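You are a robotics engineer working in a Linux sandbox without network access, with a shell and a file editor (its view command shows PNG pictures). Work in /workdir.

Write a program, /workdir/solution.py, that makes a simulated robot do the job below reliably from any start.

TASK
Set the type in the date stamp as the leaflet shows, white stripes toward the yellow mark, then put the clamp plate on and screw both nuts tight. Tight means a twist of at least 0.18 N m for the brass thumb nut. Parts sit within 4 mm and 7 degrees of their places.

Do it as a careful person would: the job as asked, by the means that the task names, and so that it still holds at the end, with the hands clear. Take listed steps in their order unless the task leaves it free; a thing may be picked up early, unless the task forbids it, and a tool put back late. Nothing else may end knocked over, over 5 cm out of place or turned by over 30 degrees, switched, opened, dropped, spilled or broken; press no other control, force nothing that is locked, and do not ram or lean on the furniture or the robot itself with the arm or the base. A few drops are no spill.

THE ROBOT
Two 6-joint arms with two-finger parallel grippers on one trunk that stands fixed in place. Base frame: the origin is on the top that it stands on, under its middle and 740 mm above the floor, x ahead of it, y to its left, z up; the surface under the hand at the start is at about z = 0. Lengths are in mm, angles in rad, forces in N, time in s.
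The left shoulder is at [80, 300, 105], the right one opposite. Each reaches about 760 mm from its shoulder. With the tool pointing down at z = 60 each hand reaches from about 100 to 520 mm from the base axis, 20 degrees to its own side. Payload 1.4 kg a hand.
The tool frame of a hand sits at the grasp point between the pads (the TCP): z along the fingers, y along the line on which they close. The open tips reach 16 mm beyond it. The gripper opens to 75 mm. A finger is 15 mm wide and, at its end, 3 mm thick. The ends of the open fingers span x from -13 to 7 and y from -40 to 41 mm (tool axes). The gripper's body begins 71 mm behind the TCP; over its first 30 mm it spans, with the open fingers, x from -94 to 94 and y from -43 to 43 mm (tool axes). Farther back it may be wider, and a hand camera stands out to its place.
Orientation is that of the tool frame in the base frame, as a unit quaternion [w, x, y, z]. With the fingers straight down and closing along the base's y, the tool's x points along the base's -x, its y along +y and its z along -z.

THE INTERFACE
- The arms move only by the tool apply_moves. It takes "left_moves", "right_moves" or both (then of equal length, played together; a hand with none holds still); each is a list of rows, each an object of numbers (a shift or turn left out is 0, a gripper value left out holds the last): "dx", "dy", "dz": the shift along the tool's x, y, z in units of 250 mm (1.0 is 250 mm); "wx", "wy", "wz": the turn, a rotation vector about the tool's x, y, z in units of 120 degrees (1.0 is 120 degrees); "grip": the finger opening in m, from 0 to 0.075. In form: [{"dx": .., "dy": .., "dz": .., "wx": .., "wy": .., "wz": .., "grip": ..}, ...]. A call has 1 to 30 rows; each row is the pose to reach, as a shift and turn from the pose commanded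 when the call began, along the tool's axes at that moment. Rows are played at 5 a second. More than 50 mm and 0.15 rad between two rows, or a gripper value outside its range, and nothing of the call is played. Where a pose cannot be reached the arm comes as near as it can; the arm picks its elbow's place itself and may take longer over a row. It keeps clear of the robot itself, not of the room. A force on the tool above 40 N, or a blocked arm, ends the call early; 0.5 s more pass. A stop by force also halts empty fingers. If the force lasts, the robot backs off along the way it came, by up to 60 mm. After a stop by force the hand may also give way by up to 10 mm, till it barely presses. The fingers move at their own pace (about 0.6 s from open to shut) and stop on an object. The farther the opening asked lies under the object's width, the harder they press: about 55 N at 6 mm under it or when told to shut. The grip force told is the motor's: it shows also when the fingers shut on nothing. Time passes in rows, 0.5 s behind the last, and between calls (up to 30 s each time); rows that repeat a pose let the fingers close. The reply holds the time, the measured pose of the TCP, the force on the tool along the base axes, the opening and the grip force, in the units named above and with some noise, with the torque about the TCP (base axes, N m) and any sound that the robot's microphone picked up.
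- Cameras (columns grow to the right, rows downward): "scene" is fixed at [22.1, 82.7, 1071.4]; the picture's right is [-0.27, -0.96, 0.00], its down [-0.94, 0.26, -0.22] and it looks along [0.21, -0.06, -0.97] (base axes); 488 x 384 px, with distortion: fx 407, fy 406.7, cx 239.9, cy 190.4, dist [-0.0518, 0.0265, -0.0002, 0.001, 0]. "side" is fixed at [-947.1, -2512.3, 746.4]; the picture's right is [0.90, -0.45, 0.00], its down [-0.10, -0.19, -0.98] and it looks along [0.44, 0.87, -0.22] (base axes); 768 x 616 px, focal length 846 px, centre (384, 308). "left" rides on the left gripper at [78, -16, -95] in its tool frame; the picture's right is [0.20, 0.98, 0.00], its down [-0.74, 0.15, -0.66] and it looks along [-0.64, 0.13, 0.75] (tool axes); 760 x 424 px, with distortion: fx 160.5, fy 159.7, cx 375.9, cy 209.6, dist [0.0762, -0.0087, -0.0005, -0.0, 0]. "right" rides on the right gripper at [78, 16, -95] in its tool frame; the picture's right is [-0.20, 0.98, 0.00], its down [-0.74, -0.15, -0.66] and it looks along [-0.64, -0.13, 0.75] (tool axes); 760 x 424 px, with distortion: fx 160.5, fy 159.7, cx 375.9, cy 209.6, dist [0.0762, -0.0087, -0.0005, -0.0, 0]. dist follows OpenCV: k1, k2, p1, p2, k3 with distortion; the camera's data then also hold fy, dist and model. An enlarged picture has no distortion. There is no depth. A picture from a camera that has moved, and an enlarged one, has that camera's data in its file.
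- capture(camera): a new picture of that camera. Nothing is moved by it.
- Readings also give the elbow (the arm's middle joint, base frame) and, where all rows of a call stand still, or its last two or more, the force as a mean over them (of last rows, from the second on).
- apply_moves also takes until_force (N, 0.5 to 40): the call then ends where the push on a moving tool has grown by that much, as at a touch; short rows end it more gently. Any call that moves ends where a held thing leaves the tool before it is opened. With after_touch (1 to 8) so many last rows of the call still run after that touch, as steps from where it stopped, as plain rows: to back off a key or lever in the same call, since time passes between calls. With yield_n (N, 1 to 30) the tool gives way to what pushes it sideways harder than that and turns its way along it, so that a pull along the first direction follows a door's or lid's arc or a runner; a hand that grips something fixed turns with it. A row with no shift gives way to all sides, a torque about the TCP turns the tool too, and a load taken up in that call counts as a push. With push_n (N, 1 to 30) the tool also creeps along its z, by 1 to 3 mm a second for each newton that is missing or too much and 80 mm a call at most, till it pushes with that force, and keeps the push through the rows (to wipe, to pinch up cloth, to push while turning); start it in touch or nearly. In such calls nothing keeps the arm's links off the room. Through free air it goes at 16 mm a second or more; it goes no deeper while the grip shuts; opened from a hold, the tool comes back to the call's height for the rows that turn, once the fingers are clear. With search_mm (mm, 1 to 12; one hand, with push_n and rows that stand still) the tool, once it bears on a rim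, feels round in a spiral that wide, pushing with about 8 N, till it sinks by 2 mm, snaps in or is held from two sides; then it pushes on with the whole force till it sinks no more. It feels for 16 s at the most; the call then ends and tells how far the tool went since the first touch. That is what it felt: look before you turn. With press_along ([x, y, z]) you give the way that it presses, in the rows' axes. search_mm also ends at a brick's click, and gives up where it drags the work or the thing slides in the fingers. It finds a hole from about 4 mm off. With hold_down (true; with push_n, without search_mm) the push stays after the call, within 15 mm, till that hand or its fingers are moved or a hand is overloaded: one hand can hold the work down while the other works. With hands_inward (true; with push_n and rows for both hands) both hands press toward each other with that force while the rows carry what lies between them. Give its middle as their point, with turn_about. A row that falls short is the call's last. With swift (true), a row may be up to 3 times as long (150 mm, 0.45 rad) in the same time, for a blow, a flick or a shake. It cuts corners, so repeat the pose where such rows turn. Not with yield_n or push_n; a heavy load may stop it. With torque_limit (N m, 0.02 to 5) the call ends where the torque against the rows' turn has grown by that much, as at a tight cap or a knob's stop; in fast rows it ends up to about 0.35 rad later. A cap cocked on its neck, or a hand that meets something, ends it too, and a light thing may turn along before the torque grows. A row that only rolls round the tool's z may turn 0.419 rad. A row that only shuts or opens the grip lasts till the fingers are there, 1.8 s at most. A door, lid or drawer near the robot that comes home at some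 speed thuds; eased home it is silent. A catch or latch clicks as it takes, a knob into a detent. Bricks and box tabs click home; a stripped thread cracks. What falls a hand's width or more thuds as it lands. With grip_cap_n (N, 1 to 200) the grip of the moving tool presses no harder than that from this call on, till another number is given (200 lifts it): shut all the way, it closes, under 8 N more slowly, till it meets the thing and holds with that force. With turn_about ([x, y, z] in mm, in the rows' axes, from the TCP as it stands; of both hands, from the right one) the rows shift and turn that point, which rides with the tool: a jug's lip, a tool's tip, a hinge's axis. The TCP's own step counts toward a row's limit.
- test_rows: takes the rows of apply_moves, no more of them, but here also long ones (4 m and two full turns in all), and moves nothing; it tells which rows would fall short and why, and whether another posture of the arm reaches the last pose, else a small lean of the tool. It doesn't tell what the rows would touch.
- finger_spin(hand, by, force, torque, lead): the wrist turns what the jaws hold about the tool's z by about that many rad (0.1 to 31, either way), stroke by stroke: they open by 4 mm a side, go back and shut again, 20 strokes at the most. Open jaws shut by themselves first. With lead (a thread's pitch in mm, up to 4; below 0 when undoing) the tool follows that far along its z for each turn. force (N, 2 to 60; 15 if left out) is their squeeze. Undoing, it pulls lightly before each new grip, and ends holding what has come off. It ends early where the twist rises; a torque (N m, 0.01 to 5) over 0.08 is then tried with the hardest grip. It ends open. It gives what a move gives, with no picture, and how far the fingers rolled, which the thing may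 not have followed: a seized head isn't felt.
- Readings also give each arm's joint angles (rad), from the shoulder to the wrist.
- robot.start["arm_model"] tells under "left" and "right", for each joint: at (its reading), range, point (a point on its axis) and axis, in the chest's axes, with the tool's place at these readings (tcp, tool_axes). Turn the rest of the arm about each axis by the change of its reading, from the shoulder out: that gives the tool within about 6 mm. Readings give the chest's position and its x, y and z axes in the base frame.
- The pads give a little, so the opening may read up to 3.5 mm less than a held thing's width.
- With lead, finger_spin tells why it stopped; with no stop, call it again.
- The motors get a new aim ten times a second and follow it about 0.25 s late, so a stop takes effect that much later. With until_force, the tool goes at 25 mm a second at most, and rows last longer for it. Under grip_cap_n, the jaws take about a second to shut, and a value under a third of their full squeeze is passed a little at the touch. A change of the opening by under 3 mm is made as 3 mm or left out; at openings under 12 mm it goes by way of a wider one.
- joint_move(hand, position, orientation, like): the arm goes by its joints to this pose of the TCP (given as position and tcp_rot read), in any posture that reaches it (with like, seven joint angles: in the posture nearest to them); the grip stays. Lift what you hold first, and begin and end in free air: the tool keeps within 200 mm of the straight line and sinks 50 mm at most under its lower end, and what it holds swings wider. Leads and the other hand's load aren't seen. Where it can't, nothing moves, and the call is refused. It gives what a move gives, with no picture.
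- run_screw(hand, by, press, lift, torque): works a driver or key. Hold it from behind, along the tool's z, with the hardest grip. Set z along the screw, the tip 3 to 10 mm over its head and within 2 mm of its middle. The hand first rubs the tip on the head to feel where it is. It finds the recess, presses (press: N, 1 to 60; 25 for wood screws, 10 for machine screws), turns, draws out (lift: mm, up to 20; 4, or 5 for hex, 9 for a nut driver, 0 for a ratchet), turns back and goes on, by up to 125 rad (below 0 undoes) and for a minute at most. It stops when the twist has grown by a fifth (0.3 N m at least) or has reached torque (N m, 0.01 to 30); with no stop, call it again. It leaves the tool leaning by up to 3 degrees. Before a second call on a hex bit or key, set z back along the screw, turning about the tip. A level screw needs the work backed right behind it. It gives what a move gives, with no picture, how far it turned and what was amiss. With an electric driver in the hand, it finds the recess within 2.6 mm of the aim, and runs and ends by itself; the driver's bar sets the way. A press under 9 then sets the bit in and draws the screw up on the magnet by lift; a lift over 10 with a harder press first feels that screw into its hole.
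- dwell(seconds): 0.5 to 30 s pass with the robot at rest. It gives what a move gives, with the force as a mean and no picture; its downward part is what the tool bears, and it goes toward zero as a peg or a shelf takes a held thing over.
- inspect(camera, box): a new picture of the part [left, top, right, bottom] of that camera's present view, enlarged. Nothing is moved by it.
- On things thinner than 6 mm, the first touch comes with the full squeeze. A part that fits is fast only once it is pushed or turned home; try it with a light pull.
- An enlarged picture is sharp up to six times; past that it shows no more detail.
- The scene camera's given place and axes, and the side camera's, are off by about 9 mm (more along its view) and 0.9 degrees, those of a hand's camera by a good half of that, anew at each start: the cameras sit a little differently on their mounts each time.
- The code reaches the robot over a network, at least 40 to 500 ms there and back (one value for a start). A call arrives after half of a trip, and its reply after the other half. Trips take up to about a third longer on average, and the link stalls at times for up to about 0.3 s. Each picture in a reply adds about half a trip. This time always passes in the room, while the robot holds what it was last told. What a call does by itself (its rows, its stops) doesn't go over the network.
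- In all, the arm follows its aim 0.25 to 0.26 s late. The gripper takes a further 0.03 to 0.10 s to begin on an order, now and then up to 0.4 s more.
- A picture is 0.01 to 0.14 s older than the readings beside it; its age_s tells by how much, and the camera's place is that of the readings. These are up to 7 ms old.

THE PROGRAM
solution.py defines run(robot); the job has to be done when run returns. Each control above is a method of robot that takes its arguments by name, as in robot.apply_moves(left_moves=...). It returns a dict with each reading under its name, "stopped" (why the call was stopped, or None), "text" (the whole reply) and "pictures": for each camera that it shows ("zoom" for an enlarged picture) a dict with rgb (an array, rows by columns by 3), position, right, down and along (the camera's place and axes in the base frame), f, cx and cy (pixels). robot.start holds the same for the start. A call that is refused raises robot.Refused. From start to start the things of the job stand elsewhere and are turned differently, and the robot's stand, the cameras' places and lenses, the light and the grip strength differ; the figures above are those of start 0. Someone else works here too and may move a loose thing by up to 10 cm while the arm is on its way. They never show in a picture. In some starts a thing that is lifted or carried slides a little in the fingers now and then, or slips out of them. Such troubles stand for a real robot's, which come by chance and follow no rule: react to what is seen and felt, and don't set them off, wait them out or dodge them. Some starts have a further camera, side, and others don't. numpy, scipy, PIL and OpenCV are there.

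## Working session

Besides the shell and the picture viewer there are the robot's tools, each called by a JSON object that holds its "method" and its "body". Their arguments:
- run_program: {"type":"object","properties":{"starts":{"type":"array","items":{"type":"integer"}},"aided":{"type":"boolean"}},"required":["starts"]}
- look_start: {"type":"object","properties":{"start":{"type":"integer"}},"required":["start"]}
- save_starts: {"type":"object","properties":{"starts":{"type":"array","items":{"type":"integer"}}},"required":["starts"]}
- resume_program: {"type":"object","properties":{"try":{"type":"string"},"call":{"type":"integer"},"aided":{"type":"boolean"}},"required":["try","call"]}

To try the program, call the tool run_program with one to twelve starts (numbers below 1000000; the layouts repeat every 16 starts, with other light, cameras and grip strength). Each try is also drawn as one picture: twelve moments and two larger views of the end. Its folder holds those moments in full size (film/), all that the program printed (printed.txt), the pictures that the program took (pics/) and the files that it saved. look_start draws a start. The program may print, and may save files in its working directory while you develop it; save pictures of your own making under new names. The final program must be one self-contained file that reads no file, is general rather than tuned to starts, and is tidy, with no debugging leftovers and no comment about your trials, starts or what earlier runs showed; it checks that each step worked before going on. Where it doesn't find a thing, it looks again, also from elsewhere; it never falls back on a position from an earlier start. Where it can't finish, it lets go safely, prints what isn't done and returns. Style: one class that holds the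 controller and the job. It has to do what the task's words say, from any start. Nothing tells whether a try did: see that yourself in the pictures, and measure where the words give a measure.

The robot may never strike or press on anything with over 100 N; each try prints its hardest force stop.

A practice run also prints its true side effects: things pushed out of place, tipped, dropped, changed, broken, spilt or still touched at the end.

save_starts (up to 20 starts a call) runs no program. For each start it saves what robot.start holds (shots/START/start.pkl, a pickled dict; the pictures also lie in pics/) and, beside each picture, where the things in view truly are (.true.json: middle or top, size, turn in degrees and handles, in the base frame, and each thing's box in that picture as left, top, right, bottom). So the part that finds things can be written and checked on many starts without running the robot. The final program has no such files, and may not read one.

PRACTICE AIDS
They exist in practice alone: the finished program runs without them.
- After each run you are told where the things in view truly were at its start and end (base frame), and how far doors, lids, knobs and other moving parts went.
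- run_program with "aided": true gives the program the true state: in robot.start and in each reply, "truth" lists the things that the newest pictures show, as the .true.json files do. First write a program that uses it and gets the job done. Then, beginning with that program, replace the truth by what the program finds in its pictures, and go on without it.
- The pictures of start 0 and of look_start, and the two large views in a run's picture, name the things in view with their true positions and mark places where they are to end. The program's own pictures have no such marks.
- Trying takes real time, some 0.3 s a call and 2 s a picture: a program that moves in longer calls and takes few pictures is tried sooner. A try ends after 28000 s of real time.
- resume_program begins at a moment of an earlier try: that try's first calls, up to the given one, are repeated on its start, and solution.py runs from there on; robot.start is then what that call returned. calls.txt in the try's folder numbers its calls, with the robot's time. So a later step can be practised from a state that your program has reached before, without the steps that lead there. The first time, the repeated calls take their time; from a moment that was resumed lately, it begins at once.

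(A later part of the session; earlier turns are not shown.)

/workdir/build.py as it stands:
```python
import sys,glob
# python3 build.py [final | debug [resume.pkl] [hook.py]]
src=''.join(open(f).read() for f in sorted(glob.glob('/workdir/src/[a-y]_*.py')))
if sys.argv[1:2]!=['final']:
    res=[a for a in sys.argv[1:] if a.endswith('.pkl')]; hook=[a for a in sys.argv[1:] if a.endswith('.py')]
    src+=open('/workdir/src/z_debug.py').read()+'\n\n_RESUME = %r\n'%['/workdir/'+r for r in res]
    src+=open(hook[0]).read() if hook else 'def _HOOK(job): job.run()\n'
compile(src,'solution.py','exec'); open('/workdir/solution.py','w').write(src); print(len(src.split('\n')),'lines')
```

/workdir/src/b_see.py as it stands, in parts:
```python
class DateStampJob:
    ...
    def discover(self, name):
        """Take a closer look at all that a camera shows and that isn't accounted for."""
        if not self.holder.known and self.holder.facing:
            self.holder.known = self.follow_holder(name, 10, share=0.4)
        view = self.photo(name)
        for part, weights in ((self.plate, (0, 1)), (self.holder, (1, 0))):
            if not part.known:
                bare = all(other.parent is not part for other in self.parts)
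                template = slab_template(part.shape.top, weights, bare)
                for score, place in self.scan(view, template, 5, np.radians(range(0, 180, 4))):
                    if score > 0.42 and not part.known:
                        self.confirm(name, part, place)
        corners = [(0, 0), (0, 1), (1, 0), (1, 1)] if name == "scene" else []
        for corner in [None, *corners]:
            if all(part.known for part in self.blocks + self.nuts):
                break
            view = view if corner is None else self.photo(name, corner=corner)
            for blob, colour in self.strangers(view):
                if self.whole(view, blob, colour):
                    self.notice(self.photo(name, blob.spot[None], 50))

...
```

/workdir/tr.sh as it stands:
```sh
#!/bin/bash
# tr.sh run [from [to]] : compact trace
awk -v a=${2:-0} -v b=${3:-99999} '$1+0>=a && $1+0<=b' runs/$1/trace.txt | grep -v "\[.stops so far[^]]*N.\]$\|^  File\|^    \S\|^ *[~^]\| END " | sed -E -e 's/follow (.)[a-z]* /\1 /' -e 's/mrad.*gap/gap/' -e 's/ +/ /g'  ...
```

```bash
cd /workdir && W=170 ./tr.sh 078_start188 | grep -v " miss " | tail -62
```

```text
 16 p6 361.1 fit holder right sup 0.82 share 0.15 surp 0.7 [-0.6 -3. 0.8 -0.4 0.1 -0.1]
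 16 p6 361.1 holder right True [ 93.7 -143.9 0.3 0.1 -0.4 169.5]
 17 p7 361.1 fit clamp plate right sup 0.69 share 0.80 surp 0.2 [ 0.1 0. 0.2 -0. 0.1 -0. ]
 17 p7 361.1 hold [ 0.3 0. 16.2 0.1 -179.8 -0.2]
 18 p7 363.5 r [ 94.1 -150.6 76.2] err [ 0.9 -1.5 -3.3] gap 57.4 F [0.5, -1.7, -3.8] M 0.01
 19 p8 363.5 fit holder right sup 0.93 share 0.24 surp 0.7 [ 0.3 -1. -0.2 -0.1 -0.1 0.2]
 19 p8 363.5 look right holder True [ 93.7 -143.4 0.3 0.1 -0.4 169.6] facing 4.0
 20 p8 365.3 r [ 95.5 -145.1 73. ] err [ 1.3 -1.4 -2.5] gap 57.4 F [0.3, -0.7, -1.5] M 0.0
 23 p8 368.1 settle right [-0.1 -0.2 -0.3] [-0.1 -0.1 0.1] lag [ -4. -1. 20. -13. -14. 1.]
 24 p8 369.7 r [ 94.1 -143.2 67.9] err [-0. 0.5 3.3] gap 57.4 F [0.9, 0.2, 6.1] M 0.0
 25 p8 374.2 r [ 90.9 -142.8 68. ] err [-3.2 0.9 3.5] gap 57.4 F [-5.6, -2.0, 1.2] M -0.11
 26 p8 375.4 r [ 91.8 -144.1 70.1] err [ 1.2 -1.3 -1. ] gap 57.4 F [2.9, 1.2, -4.0] M 0.06
 29 p8 378.2 settle right [ 0.3 0.1 -0.4] [-0.2 0. 0.3] lag [ -1. 13. -4. -8. -13. -6.]
 30 p8 382.4 r [ 92.8 -143.7 68.2] err [-1.3 -0. 3.7] gap 57.4 F [1.2, 1.7, 2.8] M 0.0
 31 p8 384.4 r [ 93.5 -143.1 68.4] err [-0.6 0.5 3.9] gap 57.4 F [1.4, 2.0, 0.2] M 0.04
 33 p8 391.9 r [ 92. -142.9 68. ] err [-2.1 0.8 3.5] gap 57.4 F [-2.4, 0.9, 1.5] M -0.03
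 34 p8 393.1 r [ 92.2 -143.6 71. ] err [ 0.3 -0.7 -0. ] gap 57.4 F [0.2, -0.7, -4.4] M 0.01
 36 p8 394.9 settle right [ 0.5 -0.4 -0.1] [-0.2 0.2 0. ] lag [ 6. 2. 15. -8. -9. 9.]
 38 p8 401.6 r [ 92.8 -143.2 68.2] err [-1.3 0.5 3.7] gap 57.4 F [1.6, 4.1, 4.1] M 0.0
 39 p8 402.7 r [ 93.1 -144.4 70.7] err [ 0.4 -1.3 -0.5] gap 57.4 F [0.0, -0.8, -3.2] M 0.02
 43 p8 406.5 settle right [-0.1 0.5 -1. ] [-0.3 0.2 0.2] lag [ -1. 12. -3. 3. -22. -0.]
 45 p8 416.6 r [ 90.9 -143.5 67.9] err [-3.2 0.2 3.4] gap 57.4 F [-3.7, 0.0, 0.0] M -0.05
 45 p8 416.6 PRINT Trouble: the clamp plate doesn't go down over the type and the studs.
 45 p8 416.6 > recover left
 45 p8 416.6 > recover right
 46 p8 417.8 r [ 90.9 -144.4 90.4] err [-0.1 -0.9 0.4] gap 57.4 F [-1.6, 1.8, -4.7] M -0.07
 46 p8 417.8 > search
 46 p8 417.8 > discover scene
 47 p9 417.8 fit holder scene sup 0.19 share 0.13 surp 1.0 [-4.9 7.9 0. -0. -0. 1.8]
 47 p9 417.8 holder scene False [ 93.7 -143.4 0.3 0.1 -0.4 169.6]
 49 p11 417.8 fit holder scene sup 0.04 share 0.98 surp 1.0 [ 1.3 -0.6 -0.3 0. 0.1 1.6]
 50 p12 417.8 fit holder scene sup 0.16 share 0.65 surp 8.4 [ 2.6 -10.4 -0.1 0.1 0. -1.9]
 51 p13 417.8 fit holder scene sup 0.15 share 0.71 surp 4.0 [ 1.4 3.7 0.3 -0.1 0.1 -3.1]
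 52 p14 417.8 fit holder scene sup 0.64 share 0.54 surp 1.5 [ 4.7 -0.1 0. 0.2 0.1 -0.4]
 52 p14 417.8 > park left 0
 53 p14 421.7 l [275.1 298.9 180.2] err [ 1.3 -1.1 0.6] gap 23.2 F [-1.2, 1.8, -0.1] M -0.08
 53 p14 421.7 > park right 0
 54 p14 424.1 r [ 272. -302.7 179.4] err [-1.8 -2.7 -0.1] gap 57.4 F [0.3, -0.3, -2.1] M 0.02
 54 p14 424.1 > discover scene
 55 p15 424.1 fit holder scene sup 0.95 share 0.42 surp 2.2 [-19.5 -1.6 0.5 0.1 0.1 0. ]
 55 p15 424.1 holder scene True [ 113.4 -145.4 0.4 0.1 -0.3 169.7]
 56 p16 424.1 plan clamp plate {'seated': np.True_, 'place': array([ 0., 0., 30., 0., 0., 180.])}
 56 p16 424.1 > fit_plate right
 57 p16 427.6 r [ 105.9 -184.2 88.9] err [-0.7 0.9 -1.5] gap 57.4 F [0.6, 0.8, -0.7] M 0.01
 58 p17 427.6 fit holder right sup 1.00 share 0.23 surp 1.6 [ 1.7 2. -0.6 0.3 -0.2 -0. ]
 58 p17 427.6 holder right True [ 113.2 -145.5 0.4 0.1 -0.4 169.6]
 59 p18 427.6 fit clamp plate right sup 0.75 share 0.76 surp 12.6 [ 0.2 -0.1 -0.4 -0.1 -3.1 -0. ]
 59 p18 427.6 hold [ 1.1 0. 16.5 0.1 -176.7 -0.4]
 60 p18 430.2 r [ 114.6 -154.5 78.5] err [ 1.8 -0.7 -1.3] gap 57.4 F [-0.9, -3.3, -4.3] M 0.09
 61 p19 430.2 fit holder right sup 1.00 share 0.34 surp 0.5 [ 0.3 -0.4 0.4 0. -0.1 0.1]
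 61 p19 430.2 look right holder True [ 113.2 -145.5 0.4 0.1 -0.4 169.7] facing 4.0
 62 p19 432.1 r [ 116.5 -147.1 74.5] err [ 2.2 -1.2 -1.3] gap 57.4 F [0.6, -1.3, -2.4] M 0.02
 66 p19 435.9 settle right [-1.4 0.1 0.1] [-0.3 -0.2 0.1] lag [ -3. 2. -4. -9. -18. -6.]
 67 p19 437.5 r [ 114.6 -145.2 64.6] err [ 0.2 0.7 -0.3] gap 57.4 F [-1.9, -0.5, -0.7] M -0.02
 68 p19 438.9 r [ 113.8 -145.9 57.6] err [-0.5 -0. -0.2] gap 57.4 F [1.0, 0.7, -0.6] M 0.04
 69 p19 440.4 r [ 113.5 -145.6 48.2] err [-0.8 0.2 2.3] gap 57.4 F [0.5, -0.1, 0.7] M 0.0
 70 p19 441.4 grip right 72 71.6
 71 p19 442.9 r [ 114.7 -142.8 88.9] err [0.7 2.4 2. ] gap 71.6 F [-0.8, -0.6, -2.6] M -0.01
 72 p20 442.9 fit clamp plate right sup 0.90 share 0.85 surp 0.7 [ 0.3 -0.3 -0.2 -0.1 0.2 0.2]
 72 p20 442.9 holder right True [ 113.3 -145.5 0.4 0.1 -0.4 169.7]
 72 p20 442.9 > recover left
 72 p20 442.9 > recover right
```

```bash
cd /workdir && sed -i 's/self.follow_holder(name, 10, share=0.4)/self.follow_holder(name, 10, share=0.3)/' src/b_see.py && rm -rf snap/src_079 && cp -r src snap/src_079 && python3 build.py
```

```text
2384 lines
```

{"method": "run_program", "body": {"starts": [222,232,220,238,254,270,248,264,236,249,230,231]}}

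```text
start 222: the program ran to its end; ended at 915 s after 637 calls; force stops 1, the hardest at 40 N; side effects: none; picture: runs/079_start222/film.png
truly, at the start (base frame, mm): type holder middle [329.0, 166.0, 24.0], turned -135.0 degrees; red word block middle [474.0, 499.0, 17.0], turned -97.0 degrees; red day block middle [169.0, 245.0, 17.0], turned -35.0 degrees; red month block middle [438.0, 341.0, 17.0], turned -10.0 degrees; red year block middle [115.0, 121.0, 17.0], turned 54.0 degrees; blue word block middle [239.0, -74.0, 17.0], turned -125.0 degrees; blue day block middle [655.0, 198.0, 17.0], turned 113.0 degrees; blue month block middle [264.0, -224.0, 17.0], turned -110.0 degrees; blue year block middle [270.0, 394.0, 17.0], turned -39.0 degrees; clamp plate middle [372.0, 88.0, 4.0], turned -137.0 degrees; brass thumb nut middle [604.0, 442.0, 7.0], turned -95.0 degrees; brass thumb nut middle [313.0, 274.0, 7.0], turned 135.0 degrees; date stamp leaflet middle [486.0, -55.0, 133.0], turned -127.0 degrees
truly, at the end (base frame, mm): type holder middle [330.0, 165.0, 24.0], turned -136.0 degrees; red word block middle [311.0, 126.0, 37.0], turned -136.0 degrees; red day block middle [335.0, 148.0, 37.0], turned -136.0 degrees; red month block middle [352.0, 165.0, 37.0], turned -136.0 degrees; red year block middle [375.0, 187.0, 37.0], turned -135.0 degrees; blue word block middle [291.0, 147.0, 37.0], turned -136.0 degrees; blue day block middle [314.0, 170.0, 37.0], turned -136.0 degrees; blue month block middle [331.0, 186.0, 37.0], turned -136.0 degrees; blue year block middle [354.0, 209.0, 37.0], turned -136.0 degrees; clamp plate middle [331.0, 166.0, 34.0], turned -136.0 degrees; brass thumb nut middle [404.0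, 238.0, 45.0], turned -151.0 degrees; brass thumb nut middle [256.0, 92.0, 45.0], turned 166.0 degrees; date stamp leaflet middle [486.0, -55.0, 133.0], turned -127.0 degrees
Trouble: the blue day block wasn't gripped as planned.
Trouble: the blue day block isn't where it was.
Trouble: the left arm stopped short.
The type is set and both nuts are tight.
sim 914 s, wall 1947 s, 637 calls

start 232: the program ran to its end; ended at 941 s after 667 calls; force stops 0; side effects: none; picture: runs/079_start232/film.png
truly, at the start (base frame, mm): type holder middle [252.0, 220.0, 24.0], turned -178.0 degrees; red word block middle [345.0, 345.0, 17.0], turned -37.0 degrees; red day block middle [269.0, -150.0, 17.0], turned -23.0 degrees; red month block middle [339.0, 415.0, 17.0], turned 143.0 degrees; red year block middle [413.0, 317.0, 17.0], turned -19.0 degrees; blue word block middle [145.0, 26.0, 17.0], turned -90.0 degrees; blue day block middle [536.0, 379.0, 17.0], turned -167.0 degrees; blue month block middle [194.0, -31.0, 17.0], turned 152.0 degrees; blue year block middle [588.0, 426.0, 17.0], turned -28.0 degrees; clamp plate middle [441.0, 57.0, 4.0], turned 46.0 degrees; brass thumb nut middle [527.0, 290.0, 7.0], turned -5.0 degrees; brass thumb nut middle [293.0, 16.0, 7.0], turned -46.0 degrees; date stamp leaflet middle [551.0, -56.0, 133.0], turned -135.0 degrees
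truly, at the end (base frame, mm): type holder middle [257.0, 202.0, 24.0], turned -179.0 degrees; red word block middle [216.0, 186.0, 37.0], turned -179.0 degrees; red day block middle [249.0, 187.0, 37.0], turned -179.0 degrees; red month block middle [272.0, 188.0, 37.0], turned -179.0 degrees; red year block middle [304.0, 188.0, 37.0], turned -179.0 degrees; blue word block middle [215.0, 217.0, 37.0], turned -179.0 degrees; blue day block middle [248.0, 218.0, 37.0], turned -179.0 degrees; blue month block middle [271.0, 218.0, 37.0], turned -179.0 degrees; blue year block middle [303.0, 218.0, 37.0], turned -180.0 degrees; clamp plate middle [257.0, 202.0, 34.0], turned -179.0 degrees; brass thumb nut middle [153.0, 201.0, 45.0], turned 127.0 degrees; brass thumb nut middle [361.0, 204.0, 45.0], turned 174.0 degrees; date stamp leaflet middle [551.0, -56.0, 133.0], turned -135.0 degrees
Trouble: the blue year block isn't where it was.
The type is set and both nuts are tight.
sim 941 s, wall 2052 s, 667 calls

start 220: the program ran to its end; ended at 1015 s after 625 calls; force stops 0; side effects: none; picture: runs/079_start220/film.png
truly, at the start (base frame, mm): type holder middle [116.0, -144.0, 24.0], turned 172.0 degrees; red word block middle [150.0, -6.0, 17.0], turned 123.0 degrees; red day block middle [168.0, -221.0, 17.0], turned 119.0 degrees; red month block middle [135.0, 120.0, 17.0], turned 163.0 degrees; red year block middle [235.0, -321.0, 17.0], turned -62.0 degrees; blue word block middle [345.0, -209.0, 17.0], turned -148.0 degrees; blue day block middle [316.0, 261.0, 17.0], turned -150.0 degrees; blue month block middle [203.0, 108.0, 17.0], turned 71.0 degrees; blue year block middle [228.0, 457.0, 17.0], turned -54.0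 degrees; clamp plate middle [281.0, 87.0, 4.0], turned 82.0 degrees; brass thumb nut middle [390.0, 326.0, 7.0], turned -111.0 degrees; brass thumb nut middle [284.0, -128.0, 7.0], turned 15.0 degrees; date stamp leaflet middle [529.0, 50.0, 133.0], turned -90.0 degrees
truly, at the end (base frame, mm): type holder middle [116.0, -145.0, 24.0], turned 172.0 degrees; red word block middle [74.0, -154.0, 37.0], turned 172.0 degrees; red day block middle [106.0, -158.0, 37.0], turned 172.0 degrees; red month block middle [129.0, -162.0, 37.0], turned 172.0 degrees; red year block middle [161.0, -166.0, 37.0], turned 172.0 degrees; blue word block middle [77.0, -125.0, 37.0], turned 172.0 degrees; blue day block middle [109.0, -129.0, 37.0], turned 172.0 degrees; blue month block middle [132.0, -133.0, 37.0], turned 172.0 degrees; blue year block middle [164.0, -137.0, 37.0], turned 172.0 degrees; clamp plate middle [117.0, -146.0, 34.0], turned -8.0 degrees; brass thumb nut middle [13.0, -130.0, 45.0], turned 111.0 degrees; brass thumb nut middle [219.0, -159.0, 45.0], turned -152.0 degrees; date stamp leaflet middle [529.0, 50.0, 133.0], turned -90.0 degrees
Trouble: the red month block isn't where it was.
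The type is set and both nuts are tight.
sim 1015 s, wall 2172 s, 625 calls

start 238: the program ran to its end; ended at 870 s after 607 calls; force stops 0; side effects: none; picture: runs/079_start238/film.png
truly, at the start (base frame, mm): type holder middle [329.0, 166.0, 24.0], turned -135.0 degrees; red word block middle [474.0, 499.0, 17.0], turned -97.0 degrees; red day block middle [169.0, 245.0, 17.0], turned -35.0 degrees; red month block middle [438.0, 341.0, 17.0], turned -10.0 degrees; red year block middle [115.0, 121.0, 17.0], turned 54.0 degrees; blue word block middle [239.0, -74.0, 17.0], turned -125.0 degrees; blue day block middle [655.0, 198.0, 17.0], turned 113.0 degrees; blue month block middle [264.0, -224.0, 17.0], turned -110.0 degrees; blue year block middle [270.0, 394.0, 17.0], turned -39.0 degrees; clamp plate middle [372.0, 88.0, 4.0], turned -137.0 degrees; brass thumb nut middle [604.0, 442.0, 7.0], turned -95.0 degrees; brass thumb nut middle [313.0, 274.0, 7.0], turned 135.0 degrees; date stamp leaflet middle [486.0, -55.0, 133.0], turned -127.0 degrees
truly, at the end (base frame, mm): type holder middle [328.0, 166.0, 24.0], turned -135.0 degrees; red word block middle [310.0, 126.0, 37.0], turned -135.0 degrees; red day block middle [333.0, 149.0, 37.0], turned -135.0 degrees; red month block middle [350.0, 166.0, 37.0], turned -135.0 degrees; red year block middle [373.0, 188.0, 37.0], turned -135.0 degrees; blue word block middle [289.0, 148.0, 37.0], turned -135.0 degrees; blue day block middle [312.0, 171.0, 37.0], turned -135.0 degrees; blue month block middle [329.0, 187.0, 37.0], turned -135.0 degrees; blue year block middle [352.0, 210.0, 37.0], turned -135.0 degrees; clamp plate middle [330.0, 166.0, 34.0],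 turned -135.0 degrees; brass thumb nut middle [255.0, 93.0, 45.0], turned 62.0 degrees; brass thumb nut middle [402.0, 239.0, 45.0], turned -149.0 degrees; date stamp leaflet middle [486.0, -55.0, 133.0], turned -127.0 degrees
Trouble: the blue day block has been moved.
Trouble: a pose is out of the left arm's reach.
Trouble: the left arm stopped short.
The type is set and both nuts are tight.
sim 870 s, wall 1864 s, 607 calls

start 254: the program ran to its end; ended at 1069 s after 754 calls; force stops 0; side effects: none; picture: runs/079_start254/film.png
truly, at the start (base frame, mm): type holder middle [329.0, 166.0, 24.0], turned -135.0 degrees; red word block middle [474.0, 499.0, 17.0], turned -97.0 degrees; red day block middle [169.0, 245.0, 17.0], turned -35.0 degrees; red month block middle [438.0, 341.0, 17.0], turned -10.0 degrees; red year block middle [115.0, 121.0, 17.0], turned 54.0 degrees; blue word block middle [239.0, -74.0, 17.0], turned -125.0 degrees; blue day block middle [655.0, 198.0, 17.0], turned 113.0 degrees; blue month block middle [264.0, -224.0, 17.0], turned -110.0 degrees; blue year block middle [270.0, 394.0, 17.0], turned -39.0 degrees; clamp plate middle [372.0, 88.0, 4.0], turned -137.0 degrees; brass thumb nut middle [604.0, 442.0, 7.0], turned -95.0 degrees; brass thumb nut middle [313.0, 274.0, 7.0], turned 135.0 degrees; date stamp leaflet middle [486.0, -55.0, 133.0], turned -127.0 degrees
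truly, at the end (base frame, mm): type holder middle [329.0, 166.0, 24.0], turned -135.0 degrees; red word block middle [311.0, 126.0, 37.0], turned -135.0 degrees; red day block middle [333.0, 149.0, 37.0], turned -135.0 degrees; red month block middle [351.0, 166.0, 37.0], turned -135.0 degrees; red year block middle [373.0, 188.0, 37.0], turned -135.0 degrees; blue word block middle [290.0, 147.0, 37.0], turned -135.0 degrees; blue day block middle [313.0, 171.0, 37.0], turned -135.0 degrees; blue month block middle [329.0, 187.0, 37.0], turned -135.0 degrees; blue year block middle [352.0, 210.0, 37.0], turned -135.0 degrees; clamp plate middle [329.0, 165.0, 34.0], turned -135.0 degrees; brass thumb nut middle [403.0, 239.0, 45.0], turned 95.0 degrees; brass thumb nut middle [256.0, 93.0, 45.0], turned -110.0 degrees; date stamp leaflet middle [486.0, -55.0, 133.0], turned -127.0 degrees
Trouble: the blue day block isn't where it was.
Trouble: the blue day block has been moved.
Trouble: the blue day block isn't where it was.
Trouble: the blue month block isn't where it was.
Trouble: the nut 1 isn't where it was.
Trouble: the left arm stopped short.
The type is set and both nuts are tight.
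sim 1069 s, wall 2286 s, 754 calls

start 270: the program ran to its end; ended at 921 s after 646 calls; force stops 0; side effects: none; picture: runs/079_start270/film.png
truly, at the start (base frame, mm): type holder middle [329.0, 166.0, 24.0], turned -135.0 degrees; red word block middle [474.0, 499.0, 17.0], turned -97.0 degrees; red day block middle [169.0, 245.0, 17.0], turned -35.0 degrees; red month block middle [438.0, 341.0, 17.0], turned -10.0 degrees; red year block middle [115.0, 121.0, 17.0], turned 54.0 degrees; blue word block middle [239.0, -74.0, 17.0], turned -125.0 degrees; blue day block middle [655.0, 198.0, 17.0], turned 113.0 degrees; blue month block middle [264.0, -224.0, 17.0], turned -110.0 degrees; blue year block middle [270.0, 394.0, 17.0], turned -39.0 degrees; clamp plate middle [372.0, 88.0, 4.0], turned -137.0 degrees; brass thumb nut middle [604.0, 442.0, 7.0], turned -95.0 degrees; brass thumb nut middle [313.0, 274.0, 7.0], turned 135.0 degrees; date stamp leaflet middle [486.0, -55.0, 133.0], turned -127.0 degrees
truly, at the end (base frame, mm): type holder middle [329.0, 165.0, 24.0], turned -135.0 degrees; red word block middle [311.0, 125.0, 37.0], turned -135.0 degrees; red day block middle [334.0, 149.0, 37.0], turned -135.0 degrees; red month block middle [351.0, 165.0, 37.0], turned -135.0 degrees; red year block middle [373.0, 188.0, 37.0], turned -135.0 degrees; blue word block middle [290.0, 147.0, 37.0], turned -135.0 degrees; blue day block middle [313.0, 170.0, 37.0], turned -135.0 degrees; blue month block middle [330.0, 187.0, 37.0], turned -135.0 degrees; blue year block middle [353.0, 209.0, 37.0], turned -135.0 degrees; clamp plate middle [330.0, 166.0, 34.0], turned -135.0 degrees; brass thumb nut middle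 [256.0, 92.0, 45.0], turned 59.0 degrees; brass thumb nut middle [403.0, 239.0, 45.0], turned 29.0 degrees; date stamp leaflet middle [486.0, -55.0, 133.0], turned -127.0 degrees
Trouble: the blue day block has been moved.
Trouble: the blue day block wasn't gripped as planned.
Trouble: a pose is out of the left arm's reach.
Trouble: a pose is out of the left arm's reach.
The type is set and both nuts are tight.
sim 921 s, wall 1965 s, 646 calls

start 248: the program ran to its end; ended at 1065 s after 710 calls; force stops 0; side effects: none; picture: runs/079_start248/film.png
truly, at the start (base frame, mm): type holder middle [252.0, 220.0, 24.0], turned -178.0 degrees; red word block middle [345.0, 345.0, 17.0], turned -37.0 degrees; red day block middle [269.0, -150.0, 17.0], turned -23.0 degrees; red month block middle [339.0, 415.0, 17.0], turned 143.0 degrees; red year block middle [413.0, 317.0, 17.0], turned -19.0 degrees; blue word block middle [145.0, 26.0, 17.0], turned -90.0 degrees; blue day block middle [536.0, 379.0, 17.0], turned -167.0 degrees; blue month block middle [194.0, -31.0, 17.0], turned 152.0 degrees; blue year block middle [588.0, 426.0, 17.0], turned -28.0 degrees; clamp plate middle [441.0, 57.0, 4.0], turned 46.0 degrees; brass thumb nut middle [527.0, 290.0, 7.0], turned -5.0 degrees; brass thumb nut middle [293.0, 16.0, 7.0], turned -46.0 degrees; date stamp leaflet middle [551.0, -56.0, 133.0], turned -135.0 degrees
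truly, at the end (base frame, mm): type holder middle [256.0, 204.0, 24.0], turned -180.0 degrees; red word block middle [214.0, 189.0, 37.0], turned 180.0 degrees; red day block middle [247.0, 189.0, 37.0], turned 180.0 degrees; red month block middle [270.0, 189.0, 37.0], turned -180.0 degrees; red year block middle [302.0, 189.0, 37.0], turned -180.0 degrees; blue word block middle [213.0, 219.0, 37.0], turned -180.0 degrees; blue day block middle [246.0, 219.0, 37.0], turned 180.0 degrees; blue month block middle [270.0, 219.0, 37.0], turned -180.0 degrees; blue year block middle [302.0, 219.0, 37.0], turned -179.0 degrees; clamp plate middle [255.0, 203.0, 34.0], turned -180.0 degrees; brass thumb nut middle [152.0, 204.0, 45.0], turned 30.0 degrees; brass thumb nut middle [360.0, 204.0, 45.0], turned 174.0 degrees; date stamp leaflet middle [551.0, -56.0, 133.0], turned -135.0 degrees
The type is set and both nuts are tight.
sim 1065 s, wall 2090 s, 710 calls

start 264: the program ran to its end; ended at 857 s after 655 calls; force stops 0; side effects: none; picture: runs/079_start264/film.png
truly, at the start (base frame, mm): type holder middle [252.0, 220.0, 24.0], turned -178.0 degrees; red word block middle [345.0, 345.0, 17.0], turned -37.0 degrees; red day block middle [269.0, -150.0, 17.0], turned -23.0 degrees; red month block middle [339.0, 415.0, 17.0], turned 143.0 degrees; red year block middle [413.0, 317.0, 17.0], turned -19.0 degrees; blue word block middle [145.0, 26.0, 17.0], turned -90.0 degrees; blue day block middle [536.0, 379.0, 17.0], turned -167.0 degrees; blue month block middle [194.0, -31.0, 17.0], turned 152.0 degrees; blue year block middle [588.0, 426.0, 17.0], turned -28.0 degrees; clamp plate middle [441.0, 57.0, 4.0], turned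 46.0 degrees; brass thumb nut middle [527.0, 290.0, 7.0], turned -5.0 degrees; brass thumb nut middle [293.0, 16.0, 7.0], turned -46.0 degrees; date stamp leaflet middle [551.0, -56.0, 133.0], turned -135.0 degrees
truly, at the end (base frame, mm): type holder middle [258.0, 202.0, 24.0], turned -179.0 degrees; red word block middle [217.0, 187.0, 37.0], turned -179.0 degrees; red day block middle [249.0, 188.0, 37.0], turned -179.0 degrees; red month block middle [273.0, 188.0, 37.0], turned -179.0 degrees; red year block middle [305.0, 188.0, 37.0], turned -179.0 degrees; blue word block middle [216.0, 217.0, 37.0], turned -179.0 degrees; blue day block middle [249.0, 218.0, 37.0], turned 180.0 degrees; blue month block middle [273.0, 218.0, 37.0], turned -179.0 degrees; blue year block middle [305.0, 218.0, 37.0], turned -179.0 degrees; clamp plate middle [258.0, 203.0, 34.0], turned -179.0 degrees; brass thumb nut middle [155.0, 201.0, 45.0], turned 129.0 degrees; brass thumb nut middle [362.0, 204.0, 45.0], turned 175.0 degrees; date stamp leaflet middle [551.0, -56.0, 133.0], turned -135.0 degrees
Trouble: the blue month block isn't where it was.
The type is set and both nuts are tight.
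sim 857 s, wall 1799 s, 655 calls

start 236: the program ran to its end; ended at 884 s after 621 calls; force stops 0; side effects: none; picture: runs/079_start236/film.png
truly, at the start (base frame, mm): type holder middle [116.0, -144.0, 24.0], turned 172.0 degrees; red word block middle [150.0, -6.0, 17.0], turned 123.0 degrees; red day block middle [168.0, -221.0, 17.0], turned 119.0 degrees; red month block middle [135.0, 120.0, 17.0], turned 163.0 degrees; red year block middle [235.0, -321.0, 17.0], turned -62.0 degrees; blue word block middle [345.0, -209.0, 17.0], turned -148.0 degrees; blue day block middle [316.0, 261.0, 17.0], turned -150.0 degrees; blue month block middle [203.0, 108.0, 17.0], turned 71.0 degrees; blue year block middle [228.0, 457.0, 17.0], turned -54.0 degrees; clamp plate middle [281.0, 87.0, 4.0], turned 82.0 degrees; brass thumb nut middle [390.0, 326.0, 7.0], turned -111.0 degrees; brass thumb nut middle [284.0, -128.0, 7.0], turned 15.0 degrees; date stamp leaflet middle [529.0, 50.0, 133.0], turned -90.0 degrees
truly, at the end (base frame, mm): type holder middle [116.0, -146.0, 24.0], turned 173.0 degrees; red word block middle [74.0, -156.0, 37.0], turned 173.0 degrees; red day block middle [106.0, -160.0, 37.0], turned 173.0 degrees; red month block middle [130.0, -163.0, 37.0], turned 173.0 degrees; red year block middle [162.0, -167.0, 37.0], turned 173.0 degrees; blue word block middle [77.0, -126.0, 37.0], turned 173.0 degrees; blue day block middle [109.0, -130.0, 37.0], turned 173.0 degrees; blue month block middle [133.0, -133.0, 37.0], turned 173.0 degrees; blue year block middle [164.0, -137.0, 37.0], turned 173.0 degrees; clamp plate middle [117.0, -146.0, 34.0], turned -7.0 degrees; brass thumb nut middle [13.0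, -133.0, 45.0], turned 110.0 degrees; brass thumb nut middle [220.0, -158.0, 45.0], turned 152.0 degrees; date stamp leaflet middle [529.0, 50.0, 133.0], turned -90.0 degrees
Trouble: the red year block isn't where it was.
The type is set and both nuts are tight.
sim 884 s, wall 1885 s, 621 calls

start 249: the program ran to its end; ended at 1084 s after 684 calls; force stops 0; side effects: none; picture: runs/079_start249/film.png
truly, at the start (base frame, mm): type holder middle [239.0, 195.0, 24.0], turned 171.0 degrees; red word block middle [407.0, 290.0, 17.0], turned 118.0 degrees; red day block middle [516.0, 106.0, 17.0], turned -95.0 degrees; red month block middle [579.0, 315.0, 17.0], turned 27.0 degrees; red year block middle [307.0, -41.0, 17.0], turned -63.0 degrees; blue word block middle [145.0, -122.0, 17.0], turned -23.0 degrees; blue day block middle [445.0, 327.0, 17.0], turned 71.0 degrees; blue month block middle [272.0, -83.0, 17.0], turned 94.0 degrees; blue year block middle [660.0, 355.0, 17.0], turned -71.0 degrees; clamp plate middle [412.0, 111.0, 4.0], turned -127.0 degrees; brass thumb nut middle [522.0, 226.0, 7.0], turned 13.0 degrees; brass thumb nut middle [152.0, 52.0, 7.0], turned 21.0 degrees; date stamp leaflet middle [551.0, -56.0, 133.0], turned -135.0 degrees
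truly, at the end (base frame, mm): type holder middle [244.0, 176.0, 24.0], turned 169.0 degrees; red word block middle [200.0, 169.0, 37.0], turned 169.0 degrees; red day block middle [232.0, 163.0, 37.0], turned 169.0 degrees; red month block middle [255.0, 158.0, 37.0], turned 169.0 degrees; red year block middle [287.0, 152.0, 37.0], turned 169.0 degrees; blue word block middle [205.0, 198.0, 37.0], turned 169.0 degrees; blue day block middle [237.0, 192.0, 37.0], turned 169.0 degrees; blue month block middle [261.0, 188.0, 37.0], turned 169.0 degrees; blue year block middle [292.0, 182.0, 37.0], turned 169.0 degrees; clamp plate middle [245.0, 175.0, 34.0], turned -11.0 degrees; brass thumb nut middle [142.0, 196.0, 45.0], turned 133.0 degrees; brass thumb nut middle [346.0, 157.0, 45.0], turned 96.0 degrees; date stamp leaflet middle [551.0, -56.0, 133.0], turned -135.0 degrees
Trouble: the left arm stopped short.
Trouble: the left arm stopped short.
Trouble: nut 1 didn't take the thread.
The type is set and both nuts are tight.
sim 1084 s, wall 2272 s, 684 calls

start 230: the program ran to its end; ended at 873 s after 590 calls; force stops 0; side effects: none; picture: runs/079_start230/film.png
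truly, at the start (base frame, mm): type holder middle [248.0, 78.0, 24.0], turned -135.0 degrees; red word block middle [310.0, 304.0, 17.0], turned 148.0 degrees; red day block middle [123.0, -77.0, 17.0], turned -58.0 degrees; red month block middle [505.0, 307.0, 17.0], turned -94.0 degrees; red year block middle [279.0, -194.0, 17.0], turned -2.0 degrees; blue word block middle [128.0, 206.0, 17.0], turned 62.0 degrees; blue day block middle [217.0, 162.0, 17.0], turned -175.0 degrees; blue month block middle [294.0, -53.0, 17.0], turned 17.0 degrees; blue year block middle [533.0, 264.0, 17.0], turned -99.0 degrees; clamp plate middle [390.0, 77.0, 4.0], turned -146.0 degrees; brass thumb nut middle [424.0, 445.0, 7.0], turned 110.0 degrees; brass thumb nut middle [101.0, -114.0, 7.0], turned 137.0 degrees; date stamp leaflet middle [499.0, -59.0, 133.0], turned -135.0 degrees
truly, at the end (base frame, mm): type holder middle [247.0, 78.0, 24.0], turned -135.0 degrees; red word block middle [229.0, 39.0, 37.0], turned -135.0 degrees; red day block middle [252.0, 62.0, 37.0], turned -135.0 degrees; red month block middle [269.0, 78.0, 37.0], turned -135.0 degrees; red year block middle [291.0, 101.0, 37.0], turned -135.0 degrees; blue word block middle [208.0, 60.0, 37.0], turned -135.0 degrees; blue day block middle [231.0, 83.0, 37.0], turned -135.0 degrees; blue month block middle [247.0, 100.0, 37.0], turned -135.0 degrees; blue year block middle [270.0, 123.0, 37.0], turned -135.0 degrees; clamp plate middle [246.0, 79.0, 34.0], turned 45.0 degrees; brass thumb nut middle [321.0, 152.0, 45.0], turned 43.0 degrees; brass thumb nut middle [174.0, 5.0, 45.0], turned 88.0 degrees; date stamp leaflet middle [499.0, -59.0, 133.0], turned -135.0 degrees
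Trouble: the blue year block isn't where it was.
The type is set and both nuts are tight.
sim 873 s, wall 1785 s, 590 calls

start 231: the program ran to its end; ended at 1085 s after 816 calls; force stops 0; side effects: none; picture: runs/079_start231/film.png
truly, at the start (base frame, mm): type holder middle [383.0, -32.0, 24.0], turned -178.0 degrees; red word block middle [651.0, -168.0, 17.0], turned 151.0 degrees; red day block middle [194.0, -153.0, 17.0], turned -83.0 degrees; red month block middle [497.0, 130.0, 17.0], turned 163.0 degrees; red year block middle [91.0, 24.0, 17.0], turned 91.0 degrees; blue word block middle [304.0, -192.0, 17.0], turned -168.0 degrees; blue day block middle [317.0, 137.0, 17.0], turned 40.0 degrees; blue month block middle [-11.0, -107.0, 17.0], turned -124.0 degrees; blue year block middle [634.0, 89.0, 17.0], turned -45.0 degrees; clamp plate middle [414.0, -128.0, 4.0], turned -179.0 degrees; brass thumb nut middle [722.0, -10.0, 7.0], turned -40.0 degrees; brass thumb nut middle [206.0, -30.0, 7.0], turned 167.0 degrees; date stamp leaflet middle [382.0, -342.0, 133.0], turned -177.0 degrees
truly, at the end (base frame, mm): type holder middle [383.0, -33.0, 24.0], turned -177.0 degrees; red word block middle [344.0, -50.0, 37.0], turned -177.0 degrees; red day block middle [376.0, -48.0, 37.0], turned -177.0 degrees; red month block middle [400.0, -47.0, 37.0], turned -177.0 degrees; red year block middle [432.0, -45.0, 37.0], turned -177.0 degrees; blue word block middle [341.0, -20.0, 37.0], turned -177.0 degrees; blue day block middle [374.0, -18.0, 37.0], turned -177.0 degrees; blue month block middle [397.0, -17.0, 37.0], turned -177.0 degrees; blue year block middle [429.0, -15.0, 37.0], turned -177.0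 degrees; clamp plate middle [382.0, -33.0, 34.0], turned -177.0 degrees; brass thumb nut middle [279.0, -38.0, 45.0], turned 154.0 degrees; brass thumb nut middle [487.0, -27.0, 45.0], turned -175.0 degrees; date stamp leaflet middle [382.0, -342.0, 133.0], turned -177.0 degrees
Trouble: the red month block isn't where it was.
Trouble: the right arm stopped short.
The type is set and both nuts are tight.
sim 1085 s, wall 2344 s, 816 calls
```

```bash
cd /workdir; for s in 222 238 254 270; do echo "=== $s"; grep "PRINT\|REPLY\| plan blue day\| plan nut\|> shove" runs/079_start$s/trace.txt | grep -v "stops so far: .'\]$" | sed -E 's/ +/ /g' | cut -c1-250; done
```

```text
=== 222
 201 p99 194.8 plan blue day block ('left', array([ 0.3, -0. , 35.4, 0. , -146. , -0. ]), 14)
 216 p102 213.0 PRINT Trouble: the blue day block wasn't gripped as planned.
 218 p102 215.9 plan blue day block ('left', array([ 0.3, -0. , 35.4, -0. , -146. , 0. ]), 14)
 222 p104 218.8 PRINT Trouble: the blue day block isn't where it was.
 224 p104 221.9 REPLY apply_moves ['stopped in row 4 (left hand): the force on the tool passed its limit at 40 N (the readings are from after the stop); the commanded pose is now the measured one']
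 224 p104 221.9 PRINT Trouble: the left arm stopped short.
 237 p112 233.9 plan blue day block ('left', array([ 8.9, 1.8, 29.1, 163.5, 16.4, -62.7]), 14)
 254 p115 252.8 plan blue day block {'seated': np.False_, 'place': array([180., 10., 0., 0., 0., 90.])}
 263 p116 266.9 plan blue day block ('left', array([ 5. , -0. , 31.5, -180. , 0. , 0. ]), 14)
 276 p119 279.9 plan blue day block {'seated': np.True_, 'place': array([ 9., -15., 20., 0., 0., 0.])}
 410 p162 444.3 plan nut 1 ('left', array([ -2.6, 2.6, 18.4, 158.3, -65.6, 25.1]), 26)
 422 p165 461.0 plan nut 1 {'seated': np.True_, 'place': array([-104., 0., 38., 0., 0., 90.])}
 515 p182 672.2 REPLY apply_moves ['stopped in row 7 (left hand): the torque grew by the amount asked; the commanded pose is now the measured one']
 524 p184 679.1 plan nut 2 ('left', array([ 0. , -0. , 19. , -23.5, 178.5, 0. ]), 26)
 534 p187 690.1 plan nut 2 {'seated': np.True_, 'place': array([104., 0., 38., 0., 0., -15.])}
 625 p203 902.2 REPLY apply_moves ['stopped in row 11 (left hand): the torque grew by the amount asked; the commanded pose is now the measured one']
 637 p205 914.5 PRINT The type is set and both nuts are tight.
=== 238
 182 p81 180.6 plan blue day block ('left', array([ 0.3, -0. , 35.4, 0. , -146. , 0. ]), 14)
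 188 p84 188.2 PRINT Trouble: the blue day block has been moved.
 194 p86 195.2 plan blue day block ('left', array([ 8.9, 1.8, 29.1, 163.5, 16.4, -62.8]), 14)
 208 p89 211.2 plan blue day block {'seated': np.False_, 'place': array([180., 10., 0., 0., 0., 90.])}
 217 p90 224.9 plan blue day block ('left', array([ 5. , -0. , 31.5, -180. , 0. , 0. ]), 14)
 228 p93 234.9 plan blue day block {'seated': np.True_, 'place': array([ 9., -15., 20., 0., 0., 0.])}
 369 p137 399.0 plan nut 1 ('left', array([ -2.6, 2.6, 18.4, 158.3, -65.6, 25.1]), 26)
 371 p138 406.1 PRINT Trouble: a pose is out of the left arm's reach.
 373 p138 408.8 PRINT Trouble: the left arm stopped short.
 374 p138 409.6 plan nut 1 ('left', array([ -1. , -3.6, 18.4, -133.1, -102.1, -21.1]), 26)
 388 p141 431.0 plan nut 1 {'seated': np.True_, 'place': array([104., 0., 38., 0., 0., 75.])}
 480 p157 637.5 REPLY apply_moves ['stopped in row 11 (left hand): the torque grew by the amount asked; the commanded pose is now the measured one']
 495 p159 648.5 plan nut 2 ('left', array([ 0., -0., 19., 0., 180., 0.]), 26)
 505 p162 658.2 plan nut 2 {'seated': np.True_, 'place': array([-104., 0., 38., -0., -0., -165.])}
 597 p178 861.8 REPLY apply_moves ['stopped in row 7 (left hand): the torque grew by the amount asked; the commanded pose is now the measured one']
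 607 p180 870.3 PRINT The type is set and both nuts are tight.
=== 254
 200 p103 176.3 plan blue day block ('left', array([ 0.3, 0. , 35.4, 0. , -146. , 0. ]), 14)
 202 p104 179.6 PRINT Trouble: the blue day block isn't where it was.
 214 p112 189.8 plan blue day block ('left', array([ 0.3, 0. , 35.4, 0. , -146. , 0. ]), 14)
 216 p113 193.7 PRINT Trouble: the blue day block has been moved.
 220 p114 199.4 plan blue day block ('left', array([ 8.4, 3.5, 29.1, 157.6, 32. , -60.7]), 14)
 224 p115 209.2 PRINT Trouble: the blue day block isn't where it was.
 236 p123 218.3 plan blue day block ('left', array([ 8.9, 1.8, 29.1, 163.5, 16.4, -62.7]), 14)
 251 p126 234.3 plan blue day block {'seated': np.False_, 'place': array([180., 10., 0., 0., 0., 90.])}
 260 p127 247.8 plan blue day block ('left', array([ 5. , -0. , 31.5, -180. , 0. , 0. ]), 14)
 273 p130 260.0 plan blue day block {'seated': np.True_, 'place': array([ 9., -15., 20., 0., 0., 0.])}
 307 p140 306.8 PRINT Trouble: the blue month block isn't where it was.
 440 p181 466.9 plan nut 1 ('left', array([ -2.6, 2.6, 18.4, 158.3, -65.6, 25.1]), 26)
 442 p182 473.5 PRINT Trouble: the nut 1 isn't where it was.
 453 p189 483.7 plan nut 1 ('left', array([ -1. , -3.6, 18.4, -133.1, -102.1, -21.1]), 26)
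 464 p192 499.7 plan nut 1 {'seated': np.True_, 'place': array([-104., 0., 38., 0., 0., -30.])}
 559 p208 725.2 REPLY apply_moves ['stopped in row 7 (left hand): the torque grew by the amount asked; the commanded pose is now the measured one']
 567 p210 731.0 plan nut 2 ('left', array([ 0., -0., 19., -0., 180., 0.]), 26)
 577 p213 740.8 plan nut 2 {'seated': np.True_, 'place': array([104., 0., 38., 0., 0., 0.])}
 578 p213 744.1 REPLY apply_moves ['stopped in row 10 (left hand): the held thing left the tool; the commanded pose is now the measured one']
 578 p213 744.1 PRINT Trouble: the left arm stopped short.
 602 p234 752.4 plan nut 2 ('left', array([ 8.6, -2.3, -1. , -6.3, -47.7, -14.1]), 26)
 614 p237 776.0 plan nut 2 {'seated': np.False_, 'place': array([183.6, 196.2, 14.2, 38.9, -93.9, 55.7])}
 622 p238 794.9 plan nut 2 ('right', array([ 8.6, -2.3, 15. , -17.3, -131.1, -7.7]), 26)
 635 p241 819.4 plan nut 2 {'seated': np.False_, 'place': array([151.5, 69.1, 1.9, -5.4, -13. , -14.9])}
 643 p242 839.6 plan nut 2 ('left', array([ -0. , 0. , 19. , 23.5, 178.5, -0. ]), 26)
 657 p246 855.4 plan nut 2 {'seated': np.True_, 'place': array([104., 0., 38., 0., 0., 30.])}
 745 p262 1060.4 REPLY apply_moves ['stopped in row 7 (left hand): the torque grew by the amount asked; the commanded pose is now the measured one']
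 754 p264 1069.2 PRINT The type is set and both nuts are tight.
=== 270
 197 p103 178.1 plan blue day block ('left', array([ 0.3, 0. , 35.4, 0. , -146. , -0. ]), 14)
 199 p104 183.3 PRINT Trouble: the blue day block has been moved.
 205 p106 190.1 plan blue day block ('left', array([ 8.9, 1.8, 29.1, 163.5, 16.4, -62.8]), 14)
 221 p109 207.8 PRINT Trouble: the blue day block wasn't gripped as planned.
 223 p109 210.8 plan blue day block ('left', array([ 1.6, 0. , 35.8, -0. , -138. , -0. ]), 14)
 226 p110 217.8 PRINT Trouble: a pose is out of the left arm's reach.
 228 p110 220.4 plan blue day block ('left', array([ 9.1, -0. , 29.1, -168. , 0. , 64.5]), 14)
 244 p114 238.9 plan blue day block {'seated': np.False_, 'place': array([420., 340., 0., 0., 0., 120.])}
 252 p115 249.1 plan blue day block ('left', array([ 5. , -0. , 31.5, -180. , 0. , 0. ]), 14)
 263 p118 260.3 plan blue day block {'seated': np.True_, 'place': array([ 9., -15., 20., 0., 0., 0.])}
 405 p160 427.0 plan nut 1 ('left', array([ -2.6, 2.6, 18.4, 158.3, -65.6, 25.1]), 26)
 407 p161 434.2 PRINT Trouble: a pose is out of the left arm's reach.
 409 p161 437.1 plan nut 1 ('left', array([ -1. , -3.6, 18.4, -133.1, -102.1, -21.1]), 26)
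 423 p164 458.7 plan nut 1 {'seated': np.True_, 'place': array([104., 0., 38., 0., 0., 75.])}
 513 p180 673.1 REPLY apply_moves ['stopped in row 12 (left hand): the torque grew by the amount asked; the commanded pose is now the measured one']
 528 p182 684.7 plan nut 2 ('left', array([ -0. , 0. , 19. , -90. , 155.9, 0. ]), 26)
 538 p185 695.6 plan nut 2 {'seated': np.True_, 'place': array([-104., 0., 38., 0., 0., 135.])}
 635 p202 908.9 REPLY apply_moves ['stopped in row 3 (left hand): the torque grew by the amount asked; the commanded pose is now the measured one']
 646 p204 921.0 PRINT The type is set and both nuts are tight.
```

```bash
cd /workdir && python3 build.py final && awk 'length>100' solution.py | head; wc solution.py; tail -30 solution.py; grep -n "^class \|^def \|^import\|^from" solution.py | head -80
```

```text
2266 lines
  2265  14300 121415 solution.py
    def withdraw(self, arm):
        """Put down what the hand still holds, and fold the arm away."""
        for _ in range(4):
            try:
                self.recover(arm)
                if arm.held is not None:
                    self.lay_aside(arm)
                self.park(arm)
                return
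            except RuntimeError as trouble:
                print(f"Trouble: {trouble}.")
        print(f"The {arm.name} arm isn't folded away.")

    def run(self):
        """Do the job in the leaflet's order; whatever happens, end with the hands clear."""
        try:
            self.survey()
            self.set_type()
            for part in (self.plate, *self.nuts):
                self.install(part)
        except (RuntimeError, LookupError, ValueError) as trouble:
            print(f"Giving up: {trouble}.")
        for arm in self.arms:
            self.withdraw(arm)
        undone = ", ".join(part.name for part in self.parts[1:] if not self.done(part))
        print(f"Not done: {undone}." if undone else "The type is set and both nuts are tight.")


def run(robot):
    DateStampJob(robot).run()
8:import itertools
9:from types import SimpleNamespace as Record
11:import cv2
12:import numpy as np
13:from numpy.linalg import inv, norm
14:from scipy.spatial import ConvexHull
15:from scipy.spatial.transform import Rotation
23:def pose(shift=(0, 0, 0), turn=(0, 0, 0)):
30:def moved(frame, step):
35:def between(first, second):
41:def adjoint(local):
48:def carry(frame, points):
52:def unit(vectors):
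56:def spins(count):
60:def box(xs, ys, zs):
64:def rectangle(xs, ys, z):
68:def ring(radius, height, count=24):
72:def apart(centres, radii, other_centres, other_radii):
78:def outside(obstacles, centres, radii):
86:def solid(points):
91:def entry(planes, eye, points, margin=0.0):
127:def arm_frames(base, joints):
139:def arm_joints(base, tool):
160:def stretch(spheres, which):
165:def finger_points(sections, side, gap):
170:def hand_spheres(side, gap):
212:def tints(rgb, level):
220:def hull_edges(points, kind):
230:def flat_edges(corners, kind, up=1):
237:def make_shape(colour, bodies, edges, spacing, rounding=0.0):
255:def make_grasps(closing, width, point, pinch, leans, cost=0.0):
262:def resting(shape, turn):
268:def block_shape(colour, length):
287:def nut_shape():
304:def plate_shape(seated=False):
324:def holder_shape():
335:def stud_shape():
344:def fingertip_shape(gap):
350:def lattice(xs, ys, z, weights):
355:def slab_template(z, weights, bare):
363:def leaflet_template():
378:class DateStampJob:
2264:def run(robot):
```

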